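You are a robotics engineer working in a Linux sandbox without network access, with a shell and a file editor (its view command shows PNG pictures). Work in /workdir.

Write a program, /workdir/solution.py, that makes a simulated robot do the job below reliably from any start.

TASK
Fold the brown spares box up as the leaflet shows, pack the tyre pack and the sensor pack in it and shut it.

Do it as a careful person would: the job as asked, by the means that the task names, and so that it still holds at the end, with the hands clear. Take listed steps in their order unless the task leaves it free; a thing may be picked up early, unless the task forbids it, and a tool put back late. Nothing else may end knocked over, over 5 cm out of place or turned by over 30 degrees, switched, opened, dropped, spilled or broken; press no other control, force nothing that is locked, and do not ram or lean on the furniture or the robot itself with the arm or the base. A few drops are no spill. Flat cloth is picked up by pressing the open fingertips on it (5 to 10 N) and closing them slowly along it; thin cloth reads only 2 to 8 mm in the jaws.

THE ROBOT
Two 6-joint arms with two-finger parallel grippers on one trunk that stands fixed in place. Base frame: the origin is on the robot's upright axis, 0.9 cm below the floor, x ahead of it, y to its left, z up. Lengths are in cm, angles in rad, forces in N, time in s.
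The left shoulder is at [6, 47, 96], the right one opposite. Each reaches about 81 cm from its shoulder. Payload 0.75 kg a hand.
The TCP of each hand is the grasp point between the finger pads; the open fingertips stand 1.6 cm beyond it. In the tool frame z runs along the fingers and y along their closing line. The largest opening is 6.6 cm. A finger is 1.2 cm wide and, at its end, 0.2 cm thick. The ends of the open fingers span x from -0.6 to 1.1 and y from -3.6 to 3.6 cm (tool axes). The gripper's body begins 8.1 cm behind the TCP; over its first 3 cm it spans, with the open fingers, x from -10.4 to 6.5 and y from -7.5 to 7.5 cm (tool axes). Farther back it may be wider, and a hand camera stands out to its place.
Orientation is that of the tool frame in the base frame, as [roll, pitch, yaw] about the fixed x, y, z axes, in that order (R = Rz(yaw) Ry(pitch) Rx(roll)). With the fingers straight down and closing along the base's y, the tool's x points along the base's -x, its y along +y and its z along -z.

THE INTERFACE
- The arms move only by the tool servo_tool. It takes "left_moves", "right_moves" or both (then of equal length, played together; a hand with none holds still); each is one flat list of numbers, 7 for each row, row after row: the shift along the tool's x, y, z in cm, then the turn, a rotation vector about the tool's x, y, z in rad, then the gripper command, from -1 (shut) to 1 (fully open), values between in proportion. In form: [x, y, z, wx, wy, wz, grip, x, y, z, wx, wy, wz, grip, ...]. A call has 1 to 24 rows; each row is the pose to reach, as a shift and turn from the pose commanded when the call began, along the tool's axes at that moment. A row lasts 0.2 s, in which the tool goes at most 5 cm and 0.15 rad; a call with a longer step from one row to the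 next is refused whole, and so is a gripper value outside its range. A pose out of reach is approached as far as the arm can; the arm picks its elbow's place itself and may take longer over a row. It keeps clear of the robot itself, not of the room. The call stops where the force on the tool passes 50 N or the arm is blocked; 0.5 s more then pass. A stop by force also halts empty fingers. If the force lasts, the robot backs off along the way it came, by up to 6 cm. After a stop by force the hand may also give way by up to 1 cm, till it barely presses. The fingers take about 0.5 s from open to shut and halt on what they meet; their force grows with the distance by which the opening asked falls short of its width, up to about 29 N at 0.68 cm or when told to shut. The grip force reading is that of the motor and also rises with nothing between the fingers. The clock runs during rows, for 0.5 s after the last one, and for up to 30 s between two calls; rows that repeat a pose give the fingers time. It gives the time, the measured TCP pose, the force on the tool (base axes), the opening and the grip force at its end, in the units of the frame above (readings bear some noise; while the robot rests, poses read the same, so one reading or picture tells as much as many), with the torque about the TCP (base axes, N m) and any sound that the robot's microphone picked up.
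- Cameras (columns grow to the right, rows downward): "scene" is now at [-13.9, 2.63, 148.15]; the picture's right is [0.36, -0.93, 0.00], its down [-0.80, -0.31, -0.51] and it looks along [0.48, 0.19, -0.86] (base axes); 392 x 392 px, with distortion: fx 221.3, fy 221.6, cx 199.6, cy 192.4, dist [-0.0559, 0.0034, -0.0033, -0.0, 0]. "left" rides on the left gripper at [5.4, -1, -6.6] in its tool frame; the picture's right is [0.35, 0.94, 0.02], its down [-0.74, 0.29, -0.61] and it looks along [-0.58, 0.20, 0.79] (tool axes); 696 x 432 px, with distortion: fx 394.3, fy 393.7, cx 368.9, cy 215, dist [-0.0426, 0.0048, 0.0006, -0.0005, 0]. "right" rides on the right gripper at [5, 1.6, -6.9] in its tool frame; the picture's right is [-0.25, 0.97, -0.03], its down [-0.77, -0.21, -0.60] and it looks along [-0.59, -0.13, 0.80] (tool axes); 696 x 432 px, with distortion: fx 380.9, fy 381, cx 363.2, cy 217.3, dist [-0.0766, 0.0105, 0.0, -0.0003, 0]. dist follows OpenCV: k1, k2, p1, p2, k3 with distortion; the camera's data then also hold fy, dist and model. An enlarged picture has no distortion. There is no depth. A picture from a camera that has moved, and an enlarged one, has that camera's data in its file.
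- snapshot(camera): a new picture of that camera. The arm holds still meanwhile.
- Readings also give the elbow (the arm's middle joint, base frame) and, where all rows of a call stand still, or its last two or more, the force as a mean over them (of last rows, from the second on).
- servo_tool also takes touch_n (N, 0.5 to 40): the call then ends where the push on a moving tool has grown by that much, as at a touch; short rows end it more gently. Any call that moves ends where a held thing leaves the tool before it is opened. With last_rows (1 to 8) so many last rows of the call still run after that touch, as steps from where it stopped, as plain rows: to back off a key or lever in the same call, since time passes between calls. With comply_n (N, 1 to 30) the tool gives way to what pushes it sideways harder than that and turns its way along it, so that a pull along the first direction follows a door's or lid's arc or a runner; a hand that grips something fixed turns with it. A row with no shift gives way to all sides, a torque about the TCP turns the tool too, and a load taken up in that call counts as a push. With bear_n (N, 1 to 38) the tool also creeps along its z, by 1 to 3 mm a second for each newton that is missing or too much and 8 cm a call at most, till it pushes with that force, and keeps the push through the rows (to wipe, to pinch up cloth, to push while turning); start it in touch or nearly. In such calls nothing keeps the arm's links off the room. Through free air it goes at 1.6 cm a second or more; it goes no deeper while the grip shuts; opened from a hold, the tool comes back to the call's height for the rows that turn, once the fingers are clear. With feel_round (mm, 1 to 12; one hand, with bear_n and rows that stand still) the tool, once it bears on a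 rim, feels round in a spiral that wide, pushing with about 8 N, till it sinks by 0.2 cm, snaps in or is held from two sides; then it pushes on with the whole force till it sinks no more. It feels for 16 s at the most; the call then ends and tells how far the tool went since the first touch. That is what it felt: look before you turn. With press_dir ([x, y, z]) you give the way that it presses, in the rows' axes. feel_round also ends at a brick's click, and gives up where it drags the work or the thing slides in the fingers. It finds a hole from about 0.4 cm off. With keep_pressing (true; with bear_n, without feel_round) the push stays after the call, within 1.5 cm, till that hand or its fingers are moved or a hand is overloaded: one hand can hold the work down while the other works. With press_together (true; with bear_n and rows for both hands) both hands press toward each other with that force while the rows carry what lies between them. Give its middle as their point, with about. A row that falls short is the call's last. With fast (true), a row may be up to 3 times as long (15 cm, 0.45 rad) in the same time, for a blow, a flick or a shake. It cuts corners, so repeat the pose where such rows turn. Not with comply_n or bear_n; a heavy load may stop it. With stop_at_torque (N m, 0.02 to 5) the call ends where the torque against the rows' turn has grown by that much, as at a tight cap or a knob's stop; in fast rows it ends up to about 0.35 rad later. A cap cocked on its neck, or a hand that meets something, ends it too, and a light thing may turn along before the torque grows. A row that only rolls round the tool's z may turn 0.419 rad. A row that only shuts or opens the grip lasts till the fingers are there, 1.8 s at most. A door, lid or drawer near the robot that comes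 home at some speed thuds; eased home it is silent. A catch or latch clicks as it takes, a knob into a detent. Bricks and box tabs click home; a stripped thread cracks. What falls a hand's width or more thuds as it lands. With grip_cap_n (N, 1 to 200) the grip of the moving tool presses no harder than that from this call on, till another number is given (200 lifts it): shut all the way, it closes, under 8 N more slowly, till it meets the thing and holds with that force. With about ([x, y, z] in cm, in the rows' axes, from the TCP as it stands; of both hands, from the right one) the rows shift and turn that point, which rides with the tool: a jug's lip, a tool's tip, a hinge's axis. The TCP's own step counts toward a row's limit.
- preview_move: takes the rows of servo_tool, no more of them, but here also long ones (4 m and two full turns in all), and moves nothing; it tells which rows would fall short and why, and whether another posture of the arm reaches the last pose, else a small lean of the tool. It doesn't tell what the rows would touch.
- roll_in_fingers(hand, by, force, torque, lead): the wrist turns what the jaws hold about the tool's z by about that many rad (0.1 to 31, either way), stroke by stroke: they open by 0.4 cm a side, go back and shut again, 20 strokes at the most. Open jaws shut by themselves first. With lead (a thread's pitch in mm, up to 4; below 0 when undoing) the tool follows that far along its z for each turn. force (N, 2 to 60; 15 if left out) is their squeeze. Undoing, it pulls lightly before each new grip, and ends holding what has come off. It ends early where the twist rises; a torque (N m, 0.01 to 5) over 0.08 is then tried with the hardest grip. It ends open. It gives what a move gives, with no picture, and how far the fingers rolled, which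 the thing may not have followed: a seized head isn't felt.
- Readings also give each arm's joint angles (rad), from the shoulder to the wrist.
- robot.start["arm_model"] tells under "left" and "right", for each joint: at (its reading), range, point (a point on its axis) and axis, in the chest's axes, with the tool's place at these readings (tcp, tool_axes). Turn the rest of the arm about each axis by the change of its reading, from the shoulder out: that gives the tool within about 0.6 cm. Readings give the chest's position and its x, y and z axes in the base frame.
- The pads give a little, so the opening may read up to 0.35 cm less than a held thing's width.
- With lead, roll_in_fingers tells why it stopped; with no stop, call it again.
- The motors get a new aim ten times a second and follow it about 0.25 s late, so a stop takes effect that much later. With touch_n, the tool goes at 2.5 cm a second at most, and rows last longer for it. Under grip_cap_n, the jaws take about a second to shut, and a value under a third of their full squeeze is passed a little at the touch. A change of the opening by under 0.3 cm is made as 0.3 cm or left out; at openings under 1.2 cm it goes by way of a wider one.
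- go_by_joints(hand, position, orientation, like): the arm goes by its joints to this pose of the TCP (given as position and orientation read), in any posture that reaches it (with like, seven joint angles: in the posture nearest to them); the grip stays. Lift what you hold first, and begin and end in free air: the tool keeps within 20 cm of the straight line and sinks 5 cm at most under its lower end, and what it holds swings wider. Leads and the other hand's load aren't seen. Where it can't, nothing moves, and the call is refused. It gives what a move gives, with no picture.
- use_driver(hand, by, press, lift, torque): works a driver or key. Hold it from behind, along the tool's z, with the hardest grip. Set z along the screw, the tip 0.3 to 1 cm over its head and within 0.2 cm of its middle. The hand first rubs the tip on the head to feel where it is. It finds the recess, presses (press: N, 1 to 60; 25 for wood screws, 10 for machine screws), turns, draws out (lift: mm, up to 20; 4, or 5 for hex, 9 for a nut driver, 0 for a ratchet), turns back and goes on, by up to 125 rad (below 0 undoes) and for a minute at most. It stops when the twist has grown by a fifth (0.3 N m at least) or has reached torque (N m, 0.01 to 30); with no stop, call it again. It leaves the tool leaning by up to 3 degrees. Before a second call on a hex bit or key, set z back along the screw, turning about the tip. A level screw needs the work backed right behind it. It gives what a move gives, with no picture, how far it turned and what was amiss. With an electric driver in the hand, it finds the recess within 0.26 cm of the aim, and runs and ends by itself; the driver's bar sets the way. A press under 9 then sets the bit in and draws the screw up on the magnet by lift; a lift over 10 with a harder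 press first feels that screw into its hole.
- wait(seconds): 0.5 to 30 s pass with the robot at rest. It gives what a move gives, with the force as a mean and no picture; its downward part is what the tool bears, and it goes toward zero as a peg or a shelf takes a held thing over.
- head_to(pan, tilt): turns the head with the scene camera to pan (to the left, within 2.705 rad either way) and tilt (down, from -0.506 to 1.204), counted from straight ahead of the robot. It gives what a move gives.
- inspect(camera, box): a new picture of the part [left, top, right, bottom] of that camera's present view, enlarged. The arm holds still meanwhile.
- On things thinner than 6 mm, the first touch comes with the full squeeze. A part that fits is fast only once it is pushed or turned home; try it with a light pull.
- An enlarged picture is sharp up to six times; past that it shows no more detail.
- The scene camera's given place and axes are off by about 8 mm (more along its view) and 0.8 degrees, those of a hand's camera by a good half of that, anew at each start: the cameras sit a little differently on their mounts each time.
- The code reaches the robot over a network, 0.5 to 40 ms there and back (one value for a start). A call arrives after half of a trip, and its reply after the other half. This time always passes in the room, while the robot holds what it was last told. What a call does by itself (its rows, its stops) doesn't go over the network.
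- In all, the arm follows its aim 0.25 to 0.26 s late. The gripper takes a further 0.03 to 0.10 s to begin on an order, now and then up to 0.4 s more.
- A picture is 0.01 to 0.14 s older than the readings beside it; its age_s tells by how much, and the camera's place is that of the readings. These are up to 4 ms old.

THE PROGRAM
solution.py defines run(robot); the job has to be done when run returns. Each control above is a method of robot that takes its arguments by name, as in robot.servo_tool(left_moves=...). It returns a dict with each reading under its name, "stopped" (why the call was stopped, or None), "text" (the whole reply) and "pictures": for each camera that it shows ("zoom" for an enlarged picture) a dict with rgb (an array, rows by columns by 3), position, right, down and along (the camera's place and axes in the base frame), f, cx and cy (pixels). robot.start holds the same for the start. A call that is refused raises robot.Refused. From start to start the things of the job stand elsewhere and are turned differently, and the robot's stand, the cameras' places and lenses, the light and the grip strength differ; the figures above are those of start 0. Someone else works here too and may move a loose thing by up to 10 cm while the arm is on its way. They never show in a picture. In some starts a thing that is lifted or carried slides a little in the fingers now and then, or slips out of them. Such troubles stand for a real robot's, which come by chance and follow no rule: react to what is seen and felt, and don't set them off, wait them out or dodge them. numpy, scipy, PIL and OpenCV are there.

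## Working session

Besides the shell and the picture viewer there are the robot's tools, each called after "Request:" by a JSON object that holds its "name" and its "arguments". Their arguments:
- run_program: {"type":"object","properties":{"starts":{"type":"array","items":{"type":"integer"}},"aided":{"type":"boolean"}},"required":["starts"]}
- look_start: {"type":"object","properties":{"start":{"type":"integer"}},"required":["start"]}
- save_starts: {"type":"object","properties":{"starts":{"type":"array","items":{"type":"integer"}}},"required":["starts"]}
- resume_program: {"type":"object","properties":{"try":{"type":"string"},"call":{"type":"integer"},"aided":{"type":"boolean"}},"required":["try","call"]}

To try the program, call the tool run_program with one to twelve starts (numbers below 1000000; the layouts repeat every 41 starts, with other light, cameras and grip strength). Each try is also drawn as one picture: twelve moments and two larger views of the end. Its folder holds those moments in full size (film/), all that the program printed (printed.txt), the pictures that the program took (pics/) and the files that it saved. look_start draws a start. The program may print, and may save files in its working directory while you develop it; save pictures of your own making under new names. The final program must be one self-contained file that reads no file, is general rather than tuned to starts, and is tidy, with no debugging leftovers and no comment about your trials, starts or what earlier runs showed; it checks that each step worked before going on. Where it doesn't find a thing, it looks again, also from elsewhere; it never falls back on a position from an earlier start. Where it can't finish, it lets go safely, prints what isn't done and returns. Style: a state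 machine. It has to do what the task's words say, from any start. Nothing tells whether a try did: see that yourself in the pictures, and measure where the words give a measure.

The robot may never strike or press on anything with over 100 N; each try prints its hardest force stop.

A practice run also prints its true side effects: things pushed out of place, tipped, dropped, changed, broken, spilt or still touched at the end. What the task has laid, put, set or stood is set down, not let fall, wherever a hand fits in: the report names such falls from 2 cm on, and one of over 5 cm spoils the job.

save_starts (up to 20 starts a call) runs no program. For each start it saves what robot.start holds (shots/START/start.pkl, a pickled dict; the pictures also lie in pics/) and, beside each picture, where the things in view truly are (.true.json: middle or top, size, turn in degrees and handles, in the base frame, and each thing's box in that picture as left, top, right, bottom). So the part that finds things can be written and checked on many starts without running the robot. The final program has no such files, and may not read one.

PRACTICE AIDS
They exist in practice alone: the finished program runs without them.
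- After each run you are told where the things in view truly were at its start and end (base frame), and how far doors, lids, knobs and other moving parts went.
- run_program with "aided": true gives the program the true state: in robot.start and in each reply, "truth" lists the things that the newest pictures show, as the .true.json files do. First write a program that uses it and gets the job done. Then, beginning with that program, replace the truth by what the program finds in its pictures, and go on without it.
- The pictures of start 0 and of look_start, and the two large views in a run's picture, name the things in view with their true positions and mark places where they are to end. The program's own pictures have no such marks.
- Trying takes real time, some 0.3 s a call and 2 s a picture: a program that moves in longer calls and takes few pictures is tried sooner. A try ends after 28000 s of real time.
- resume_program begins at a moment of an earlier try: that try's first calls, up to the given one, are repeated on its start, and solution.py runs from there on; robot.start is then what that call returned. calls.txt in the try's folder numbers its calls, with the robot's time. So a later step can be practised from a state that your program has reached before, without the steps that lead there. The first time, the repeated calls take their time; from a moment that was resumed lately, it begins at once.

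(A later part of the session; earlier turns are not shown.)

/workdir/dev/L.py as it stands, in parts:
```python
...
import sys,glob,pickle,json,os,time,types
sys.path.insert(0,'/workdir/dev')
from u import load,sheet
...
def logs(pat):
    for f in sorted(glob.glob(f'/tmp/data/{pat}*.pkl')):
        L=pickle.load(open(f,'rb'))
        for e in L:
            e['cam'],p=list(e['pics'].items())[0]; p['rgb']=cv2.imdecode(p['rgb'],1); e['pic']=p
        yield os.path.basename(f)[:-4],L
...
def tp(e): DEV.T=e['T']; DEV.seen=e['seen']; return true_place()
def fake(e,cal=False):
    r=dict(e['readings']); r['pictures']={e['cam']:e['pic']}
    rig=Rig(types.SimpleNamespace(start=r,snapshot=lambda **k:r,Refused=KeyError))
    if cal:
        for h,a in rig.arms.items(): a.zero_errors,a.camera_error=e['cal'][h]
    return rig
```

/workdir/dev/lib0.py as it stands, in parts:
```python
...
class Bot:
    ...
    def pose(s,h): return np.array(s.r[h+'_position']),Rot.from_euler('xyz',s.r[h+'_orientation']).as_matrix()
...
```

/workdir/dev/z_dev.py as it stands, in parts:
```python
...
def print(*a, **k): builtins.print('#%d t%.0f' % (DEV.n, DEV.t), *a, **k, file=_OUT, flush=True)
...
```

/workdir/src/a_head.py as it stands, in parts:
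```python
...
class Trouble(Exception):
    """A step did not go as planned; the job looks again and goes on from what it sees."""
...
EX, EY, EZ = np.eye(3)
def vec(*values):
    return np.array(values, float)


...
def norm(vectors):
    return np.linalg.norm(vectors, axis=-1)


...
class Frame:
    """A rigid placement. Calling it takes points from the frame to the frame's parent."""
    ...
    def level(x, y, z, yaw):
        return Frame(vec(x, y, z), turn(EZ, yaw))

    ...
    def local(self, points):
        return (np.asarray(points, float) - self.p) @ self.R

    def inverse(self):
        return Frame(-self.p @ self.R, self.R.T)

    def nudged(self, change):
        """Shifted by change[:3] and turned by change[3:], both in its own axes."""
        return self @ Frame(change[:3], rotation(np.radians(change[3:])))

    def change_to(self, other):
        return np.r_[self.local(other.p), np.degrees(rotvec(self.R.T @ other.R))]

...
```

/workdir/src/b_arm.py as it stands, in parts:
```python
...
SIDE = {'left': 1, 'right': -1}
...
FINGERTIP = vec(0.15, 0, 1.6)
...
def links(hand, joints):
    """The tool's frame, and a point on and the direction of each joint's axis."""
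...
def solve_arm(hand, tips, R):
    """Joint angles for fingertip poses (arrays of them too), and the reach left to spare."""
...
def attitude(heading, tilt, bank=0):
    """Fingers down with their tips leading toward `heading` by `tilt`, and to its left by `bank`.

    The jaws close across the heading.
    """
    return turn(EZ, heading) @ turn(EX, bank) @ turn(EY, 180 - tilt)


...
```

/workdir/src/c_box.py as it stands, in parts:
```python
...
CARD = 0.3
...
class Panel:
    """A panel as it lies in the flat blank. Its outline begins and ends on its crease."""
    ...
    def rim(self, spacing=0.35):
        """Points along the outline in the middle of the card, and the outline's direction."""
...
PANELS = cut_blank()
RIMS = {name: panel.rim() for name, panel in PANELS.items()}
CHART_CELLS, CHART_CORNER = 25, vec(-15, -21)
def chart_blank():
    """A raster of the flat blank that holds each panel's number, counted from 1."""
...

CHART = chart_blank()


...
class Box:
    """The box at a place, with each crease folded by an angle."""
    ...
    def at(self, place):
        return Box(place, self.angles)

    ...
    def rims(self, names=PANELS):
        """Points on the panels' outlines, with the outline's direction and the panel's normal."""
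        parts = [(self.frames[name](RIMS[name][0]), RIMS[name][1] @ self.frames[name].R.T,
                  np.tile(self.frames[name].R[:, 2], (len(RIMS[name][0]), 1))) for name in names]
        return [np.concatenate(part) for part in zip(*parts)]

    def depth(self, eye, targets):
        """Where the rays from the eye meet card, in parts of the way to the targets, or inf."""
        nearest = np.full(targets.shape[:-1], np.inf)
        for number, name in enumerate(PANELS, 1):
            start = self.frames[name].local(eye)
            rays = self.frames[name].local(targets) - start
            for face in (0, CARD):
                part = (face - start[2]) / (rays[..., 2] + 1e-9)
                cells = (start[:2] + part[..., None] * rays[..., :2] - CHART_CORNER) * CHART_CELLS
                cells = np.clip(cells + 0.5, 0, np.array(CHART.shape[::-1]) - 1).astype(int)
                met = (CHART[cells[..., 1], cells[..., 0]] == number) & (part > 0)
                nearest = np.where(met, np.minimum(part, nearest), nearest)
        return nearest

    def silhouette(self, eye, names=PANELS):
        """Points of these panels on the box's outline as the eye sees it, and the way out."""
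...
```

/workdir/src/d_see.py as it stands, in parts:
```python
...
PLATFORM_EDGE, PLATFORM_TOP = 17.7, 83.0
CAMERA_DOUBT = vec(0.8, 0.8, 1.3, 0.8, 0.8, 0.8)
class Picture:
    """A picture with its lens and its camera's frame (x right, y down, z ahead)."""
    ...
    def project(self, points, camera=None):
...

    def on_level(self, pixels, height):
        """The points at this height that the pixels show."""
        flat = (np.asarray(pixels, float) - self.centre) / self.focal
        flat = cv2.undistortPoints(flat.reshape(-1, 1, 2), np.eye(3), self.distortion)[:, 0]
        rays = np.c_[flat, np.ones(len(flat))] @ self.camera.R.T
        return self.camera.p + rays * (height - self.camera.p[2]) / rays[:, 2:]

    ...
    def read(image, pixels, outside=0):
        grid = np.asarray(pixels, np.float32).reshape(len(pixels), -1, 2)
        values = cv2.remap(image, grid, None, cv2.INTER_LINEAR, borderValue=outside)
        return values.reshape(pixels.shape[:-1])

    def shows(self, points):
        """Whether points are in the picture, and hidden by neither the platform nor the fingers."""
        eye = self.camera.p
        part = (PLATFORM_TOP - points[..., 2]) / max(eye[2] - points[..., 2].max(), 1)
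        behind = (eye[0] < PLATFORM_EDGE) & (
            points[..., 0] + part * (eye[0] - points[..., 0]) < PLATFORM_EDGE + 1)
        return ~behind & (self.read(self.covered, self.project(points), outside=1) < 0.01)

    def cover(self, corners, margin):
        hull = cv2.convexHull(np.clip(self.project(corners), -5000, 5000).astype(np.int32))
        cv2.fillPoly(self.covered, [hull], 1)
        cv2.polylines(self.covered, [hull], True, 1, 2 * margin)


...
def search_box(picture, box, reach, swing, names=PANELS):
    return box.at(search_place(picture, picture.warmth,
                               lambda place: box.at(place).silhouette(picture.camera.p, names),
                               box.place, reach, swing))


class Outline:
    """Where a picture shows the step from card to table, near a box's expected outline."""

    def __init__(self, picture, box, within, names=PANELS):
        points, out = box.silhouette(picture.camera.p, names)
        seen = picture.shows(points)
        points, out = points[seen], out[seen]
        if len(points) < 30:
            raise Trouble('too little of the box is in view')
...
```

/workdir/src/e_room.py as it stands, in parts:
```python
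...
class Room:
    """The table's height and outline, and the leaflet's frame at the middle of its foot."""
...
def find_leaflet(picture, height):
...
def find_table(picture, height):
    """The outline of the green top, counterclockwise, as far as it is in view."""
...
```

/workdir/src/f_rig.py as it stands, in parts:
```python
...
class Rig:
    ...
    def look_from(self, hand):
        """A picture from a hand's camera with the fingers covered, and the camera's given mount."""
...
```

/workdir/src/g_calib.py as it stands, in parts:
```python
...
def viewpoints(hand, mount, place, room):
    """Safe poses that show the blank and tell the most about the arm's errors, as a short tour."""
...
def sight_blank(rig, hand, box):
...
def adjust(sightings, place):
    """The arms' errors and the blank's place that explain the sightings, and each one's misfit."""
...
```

View /tmp/a.png

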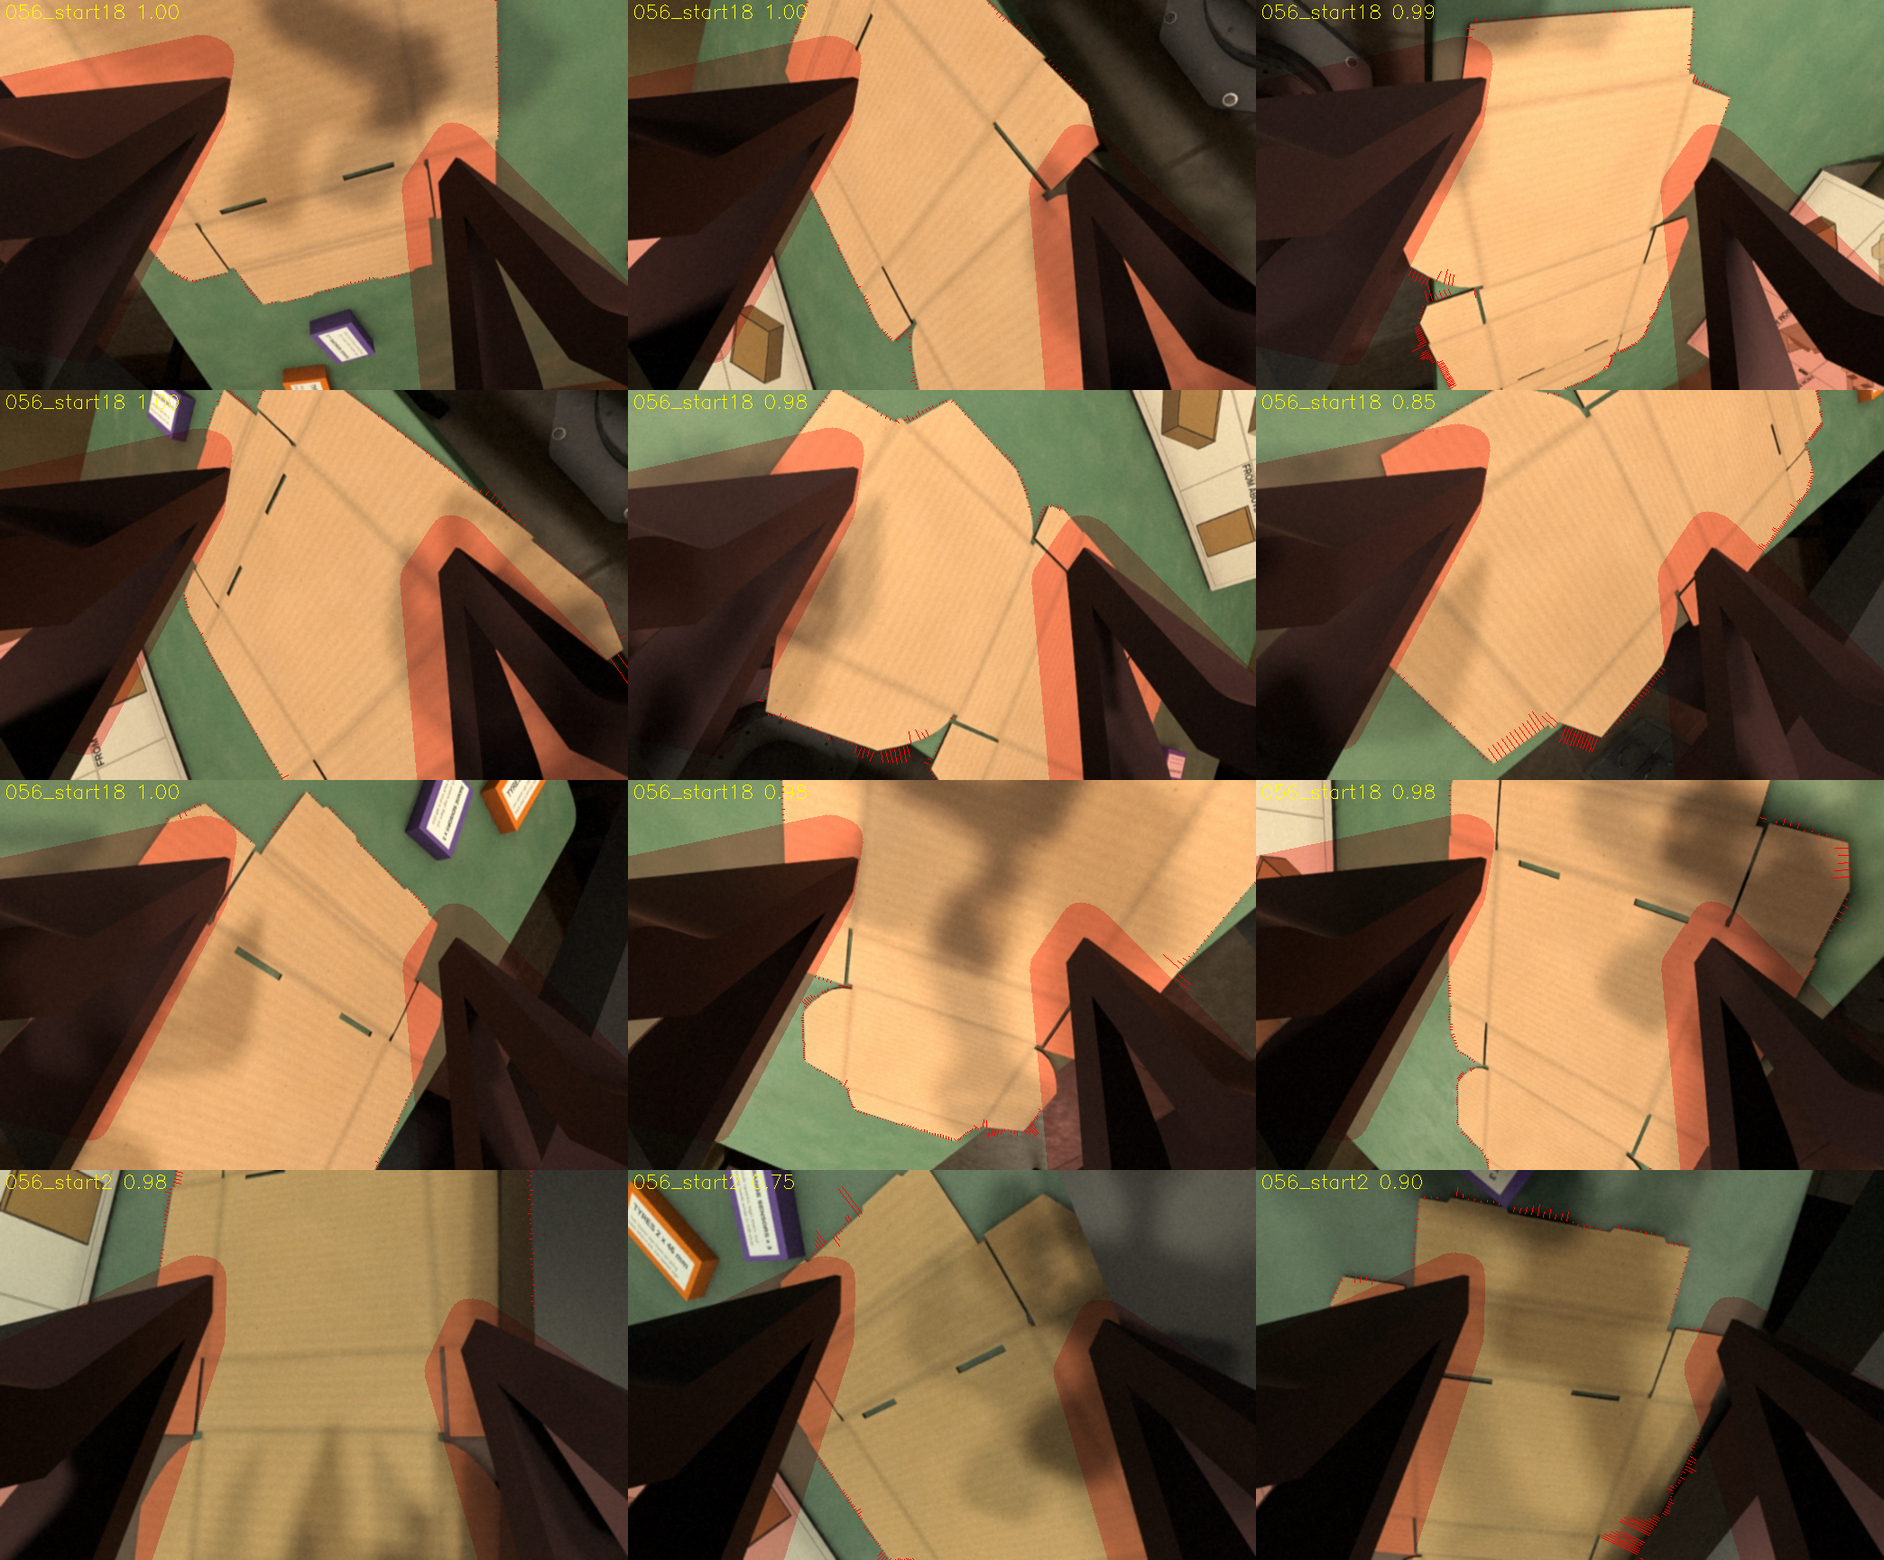

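```bash
cd /workdir/src && python3 - <<'EOF'
s=open('d_see.py').read()
a=s.index('class Outline')
s=s[:a]+'''class Edges:
    """Where a picture shows the card to end, within some pixels of where its edges should be.

    The step in warmth marks an edge, and the step in `image` tells its exact place.
    """

    def __init__(self, picture, image, points, out, within):
        seen = picture.shows(points)
        points, out = points[seen], out[seen]
        if len(points) < 30:
            raise Trouble('too little of the box is in view')
        pixels, along, normals = picture.edge_axes(points, out)
        steps = np.arange(-within - 2, within + 2.1, 0.5)
        lines = pixels[:, None] + normals[:, None] * steps[:, None]

        def drop_in(values, span):
            return np.mean([picture.read(values, lines + (aside * along - span * normals)[:, None])
                            - picture.read(values, lines + (aside * along + span * normals)[:, None])
                            for aside in (-1.5, 0, 1.5)], 0)

        drop, rows = drop_in(image, 1.25), np.arange(len(points))
        marked = np.maximum(drop_in(picture.warmth, 2.5), drop_in(picture.warmth, 6)) > 0.07
        peak = 1 + (drop * marked * (1 - 0.4 * abs(steps) / within))[:, 1:-1].argmax(1)
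        before, top, after = (drop[rows, peak + k] for k in (-1, 0, 1))
        offsets = steps[peak] + np.clip((before - after) / (before - 2 * top + after - 1e-9), -1, 1) / 4
        found = marked[rows, peak] & (top > 0.05)
        self.picture, self.expected = picture, len(points)
        self.points, self.normals = points[found], normals[found]
        self.pixels = (pixels + normals * offsets[:, None])[found]

    def misses(self, camera):
        return ((self.picture.project(self.points, camera) - self.pixels) * self.normals).sum(1)

    def agreement(self, camera):
        """The share of the expected edges that were found where they belong."""
        return (abs(self.misses(camera)) < 1.5).sum() / self.expected


def fit_box(picture, box, names=PANELS):
    """The box placed exactly on its outline in the picture, and how well they agree."""
    for within in (8, 4, 3):
        edges = Edges(picture, picture.warmth, *box.silhouette(picture.camera.p, names), within)
        place = box.place

        def moved(change):
            return place.nudged(vec(change[0], change[1], 0, 0, 0, change[2]))

        def camera(change):
            return place @ moved(change).inverse() @ picture.camera

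        fit = least_squares(lambda change: np.r_[edges.misses(camera(change)), change],
                            np.zeros(3), loss='cauchy', f_scale=within / 4)
        box = box.at(moved(fit.x))
    return box, edges.agreement(camera(fit.x))


def fit_camera(picture, place, ranges):
    """Moves the picture's camera to where a flat blank at this place looks as it does.

    Gives the edges' agreement and the information that they hold on the camera's pose.
    """
    given, points = picture.camera, place(TOP_EDGES[0])
    out = np.cross(TOP_EDGES[1] @ place.R.T, given.p - points)
    out, red = out / norm(out)[:, None], picture.rgb[..., 0] / 255
    for within in ranges:
        edges, camera = Edges(picture, red, points, out, within), picture.camera

        def misses(change):
            moved = camera.nudged(change)
            return np.r_[edges.misses(moved), 0.1 * within * given.change_to(moved) / CAMERA_DOUBT]

        fit = least_squares(misses, np.zeros(6), loss='cauchy', f_scale=within / 5)
        picture.camera = camera.nudged(fit.x)
    return edges.agreement(picture.camera), fit.jac.T @ fit.jac


def locate_camera(picture, blank):
    """Finds the true pose of a picture's camera from the flat blank that it shows."""
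    apparent = search_box(picture, blank, reach=8, swing=8)
    picture.camera = blank.place @ apparent.place.inverse() @ picture.camera
    fit_camera(picture, blank.place, (28, 18, 10))
    return fit_camera(picture, blank.place, (6, 3, 2))


'''
s=s.replace('''    def on_level(''','''    def edge_axes(self, points, out):
        """For points on edges: their pixels, and unit steps along the edges and out across them."""
        pixels, directions = self.project(points), np.cross(out, points - self.camera.p)
        along = self.project(points + 0.05 * directions / norm(directions)[:, None]) - pixels
        along /= norm(along)[:, None] + 1e-9
        normals = along[:, ::-1] * (1, -1)
        outward = (normals * (self.project(points + 0.05 * out) - pixels)).sum(1)
        return pixels, along, normals * np.sign(outward)[:, None]

    def on_level(''')
s=s.replace('''        behind = (eye[0] < PLATFORM_EDGE) & (
            points[..., 0] + part * (eye[0] - points[..., 0]) < PLATFORM_EDGE + 1)
''','''        behind = points[..., 0] + np.minimum(part * (eye[0] - points[..., 0]), 0) < PLATFORM_EDGE + 1
''')
open('d_see.py','w').write(s)
s=open('c_box.py').read()
s=s.replace('''CHART = chart_blank()
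''','''def charted(points):
    """The number of the panel that lies at these points of the flat blank, or 0."""
    cells = (points[..., :2] - CHART_CORNER) * CHART_CELLS
    cells = np.clip(cells + 0.5, 0, np.array(CHART.shape[::-1]) - 1).astype(int)
    return CHART[cells[..., 1], cells[..., 0]]


def top_edges():
    """Points on the flat blank's upper cut edges, and their directions with the card to the left."""
    points, directions = (np.concatenate(part) for part in zip(*RIMS.values()))
    left, right = (charted(points + way * np.cross(EZ, directions)) > 0 for way in (0.15, -0.15))
    parts = [(points[left != right], np.where(left[:, None], directions, -directions)[left != right])]
    for a, b in ((2.93, 6.55), (-6.55, -2.93)):
        slot = np.c_[[(a, -7.72), (b, -7.72), (b, -8.16), (a, -8.16)], [CARD / 2] * 4]
        parts.append(Panel('', EY, slot).rim())
    points, directions = (np.concatenate(part) for part in zip(*parts))
    return points + CARD / 2 * EZ, directions


CHART = chart_blank()
TOP_EDGES = top_edges()
''')
s=s.replace('''                cells = (start[:2] + part[..., None] * rays[..., :2] - CHART_CORNER) * CHART_CELLS
                cells = np.clip(cells + 0.5, 0, np.array(CHART.shape[::-1]) - 1).astype(int)
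                met = (CHART[cells[..., 1], cells[..., 0]] == number) & (part > 0)
''','''                met = (charted(start + part[..., None] * rays) == number) & (part > 0)
''')
open('c_box.py','w').write(s)
EOF
cd /workdir; cat > dev/c1.py <<'EOF'
import sys; sys.path.insert(0,'/workdir/dev')
from L import *
import L as M
res=[]
for name,Lg in logs(sys.argv[1]):
    box=Box(tp(Lg[1])); S=[]
    for e in Lg:
        if e['cam'] not in SIDE: continue
        try: S.append(sight_blank(fake(e),e['cam'],box))
        except Trouble: continue
        p,_=fake(e).look_from(e['cam']); p.camera=box.place@S[-1].camera
        pts=box.place(TOP_EDGES[0]); out=np.cross(TOP_EDGES[1]@box.place.R.T,p.camera.p-pts); E=Edges(p,p.rgb[...,0]/255,pts,out/norm(out)[:,None],3)
        res.append(np.c_[box.place.local(E.points)[:,:2],E.misses(p.camera)*norm(E.points-p.camera.p)/p.focal[0]])
    keep={}
    def ls(f,x,**k): keep['f']=least_squares(f,x,**k); return keep['f']
    M.least_squares=ls; err,place,mis=adjust(S,box.place); M.least_squares=least_squares
    print(name,[sum(s.hand==h for s in S) for h in SIDE],mis.round(1),box.place.change_to(place))
    C=np.linalg.inv(keep['f'].jac.T@keep['f'].jac); x=keep['f'].x
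    xt=x-C[:,:4]@np.linalg.solve(C[:4,:4]+np.diag([.03,.03,.03,.1])**2,x[:4])
    for i,h in enumerate(SIDE):
        o=[]
        for P in (box.place.p,vec(35,0,box.place.p[2])):
            q=solve_arm(h,P,attitude(-80*SIDE[h],35))[0]
            f=lambda x: box.place.nudged(vec(*x[:3],0,0,x[3])).local(links(h,q+np.radians(x[4+12*i:10+12*i]))[0](FINGERTIP))
            J=np.array([(f(x+d*1e-3)-f(x))/1e-3 for d in np.eye(28)]).T; o+=['sd',np.sqrt(np.diag(J@C@J.T)),'d',f(xt)-f(x)]
        print('  ',h[0],err[h],*o)
if len(sys.argv)>2:
    r=np.concatenate(res); r[:,0]=abs(r[:,0]); k=np.round(r[:,:2]/1.5).astype(int)
    print([(tuple((u*1.5).tolist()),round(float(np.median(r[(k==u).all(1),2])),2)) for u in np.unique(k,axis=0) if abs(np.median(r[(k==u).all(1),2]))>.015])
EOF
python3 dev/c1.py 056 1; cat > /tmp/t.py <<'EOF'
import sys; sys.path.insert(0,'/workdir/dev')
from L import *
for name,Lg in logs('056_start2'):
    p=Picture(Lg[0]['pic']); box=search_box(p,Box(Frame.level(42,12,74,0)),32,50)
    table=find_table(p,74); p.cover(box.rims()[0],2); room=Room(74,table,find_leaflet(p,74)); box,a=fit_box(Picture(Lg[1]['pic']),box)
    h='left'; ks=viewpoints(h,fake(Lg[2]).look_from(h)[1],box.place,room); Q=[solve_arm(h,k.p,k.R)[0] for k in ks]
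    for k,q in zip(ks,Q): print(k.p,q)
    for e in Lg:
        if e['cam']==h: print(e['n'],e['readings']['left_joint angles'])
EOF
python3 /tmp/t.py
```

```text
056_start18 [10, 9] [1.  0.9 0.5 1.5 0.7 0.8 1.5 1.1 0.7 0.7 0.5 0.4 0.3 0.5 0.7 0.7 0.7 2.4 0.5] [-0.35  0.07 -0.14  0.    0.   -0.31]
   l [ 1.23  0.21 -0.04 -3.26  0.34  3.72 -0.34 -0.1  -0.07  0.2   0.11  0.05] sd [0.03 0.03 0.05] d [-0.01  0.02 -0.01] sd [0.03 0.03 0.05] d [-0.02 -0.   -0.01]
   r [-0.32 -0.16  0.17  0.86  0.94  0.01  0.01  0.02 -0.29  0.1   0.26  0.18] sd [0.03 0.03 0.06] d [-0.02 -0.04  0.  ] sd [0.03 0.03 0.06] d [-0.03  0.   -0.  ]
056_start2 [6, 9] [1.  0.6 0.6 0.4 0.5 0.9 0.8 0.9 0.7 0.5 0.5 0.6 0.8 0.6 0.3] [-0.33 -0.22  0.25  0.    0.   -0.05]
   l [-1.06 -0.86  0.44  3.82  0.63  2.11 -0.18  0.25  0.16 -0.15  0.08  0.04] sd [0.05 0.1  0.08] d [-0.09  0.09  0.09] sd [0.05 0.06 0.12] d [0.1  0.08 0.06]
   r [-0.53 -0.47  0.04  1.38  1.78 -1.14 -0.04 -0.07 -0.53  0.06 -0.3  -0.25] sd [0.03 0.04 0.08] d [-0.08 -0.17  0.11] sd [0.03 0.05 0.07] d [-0.04 -0.16  0.12]
[((7.5, 13.5), -0.02), ((7.5, 15.0), -0.06), ((7.5, 30.0), 0.02), ((10.5, 16.5), 0.02), ((12.0, 16.5), 0.03), ((12.0, 18.0), -0.02), ((12.0, 21.0), -0.02), ((13.5, 12.0), 0.02), ((13.5, 13.5), 0.02)]
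[42.25  7.92 88.29] [ 0.8   0.64  1.16  0.07  1.28 -2.57]
[25.4   5.4  90.87] [ 1.46  0.22  2.04 -1.21  0.8  -1.73]
[36.49 13.24 82.14] [ 0.81  0.47  1.67  0.08  0.94 -1.72]
[20.89 44.41 90.03] [ 1.71 -0.77  2.98 -0.78  1.44 -0.31]
[16.78 44.52 87.53] [ 0.33 -0.83  2.8  -0.06  1.1  -0.23]
[21.37 40.62 90.87] [-0.9  -0.71  2.92  0.86  1.34  0.39]
[23.47 30.93 90.87] [ 0.   -0.48  2.81  1.16  0.94  0.52]
[29.16 36.04 90.03] [ 0.03 -0.58  2.91  1.45  0.49  1.76]
[20.14  5.57 88.  ] [ 1.31  0.13  2.08 -0.32  0.48  2.31]
[32.2  -1.91 89.09] [ 1.08  0.7   1.03 -0.01  1.33  2.7 ]
6 [-0.119, -0.33, 0.0, 2.124, 0.0, 1.342, -0.119]
9 [0.803, 0.635, 0.0, 1.159, 0.066, 1.286, -2.574]
12 [1.459, 0.223, 0.0, 2.046, -1.211, 0.808, -1.731]
15 [0.81, 0.471, 0.0, 1.676, 0.075, 0.934, -1.712]
21 [0.002, -0.485, 0.0, 2.812, 1.155, 0.942, 0.522]
25 [1.309, 0.133, 0.0, 2.079, -0.309, 0.482, 2.299]
28 [1.08, 0.689, 0.0, 1.033, -0.009, 1.326, 2.704]
```

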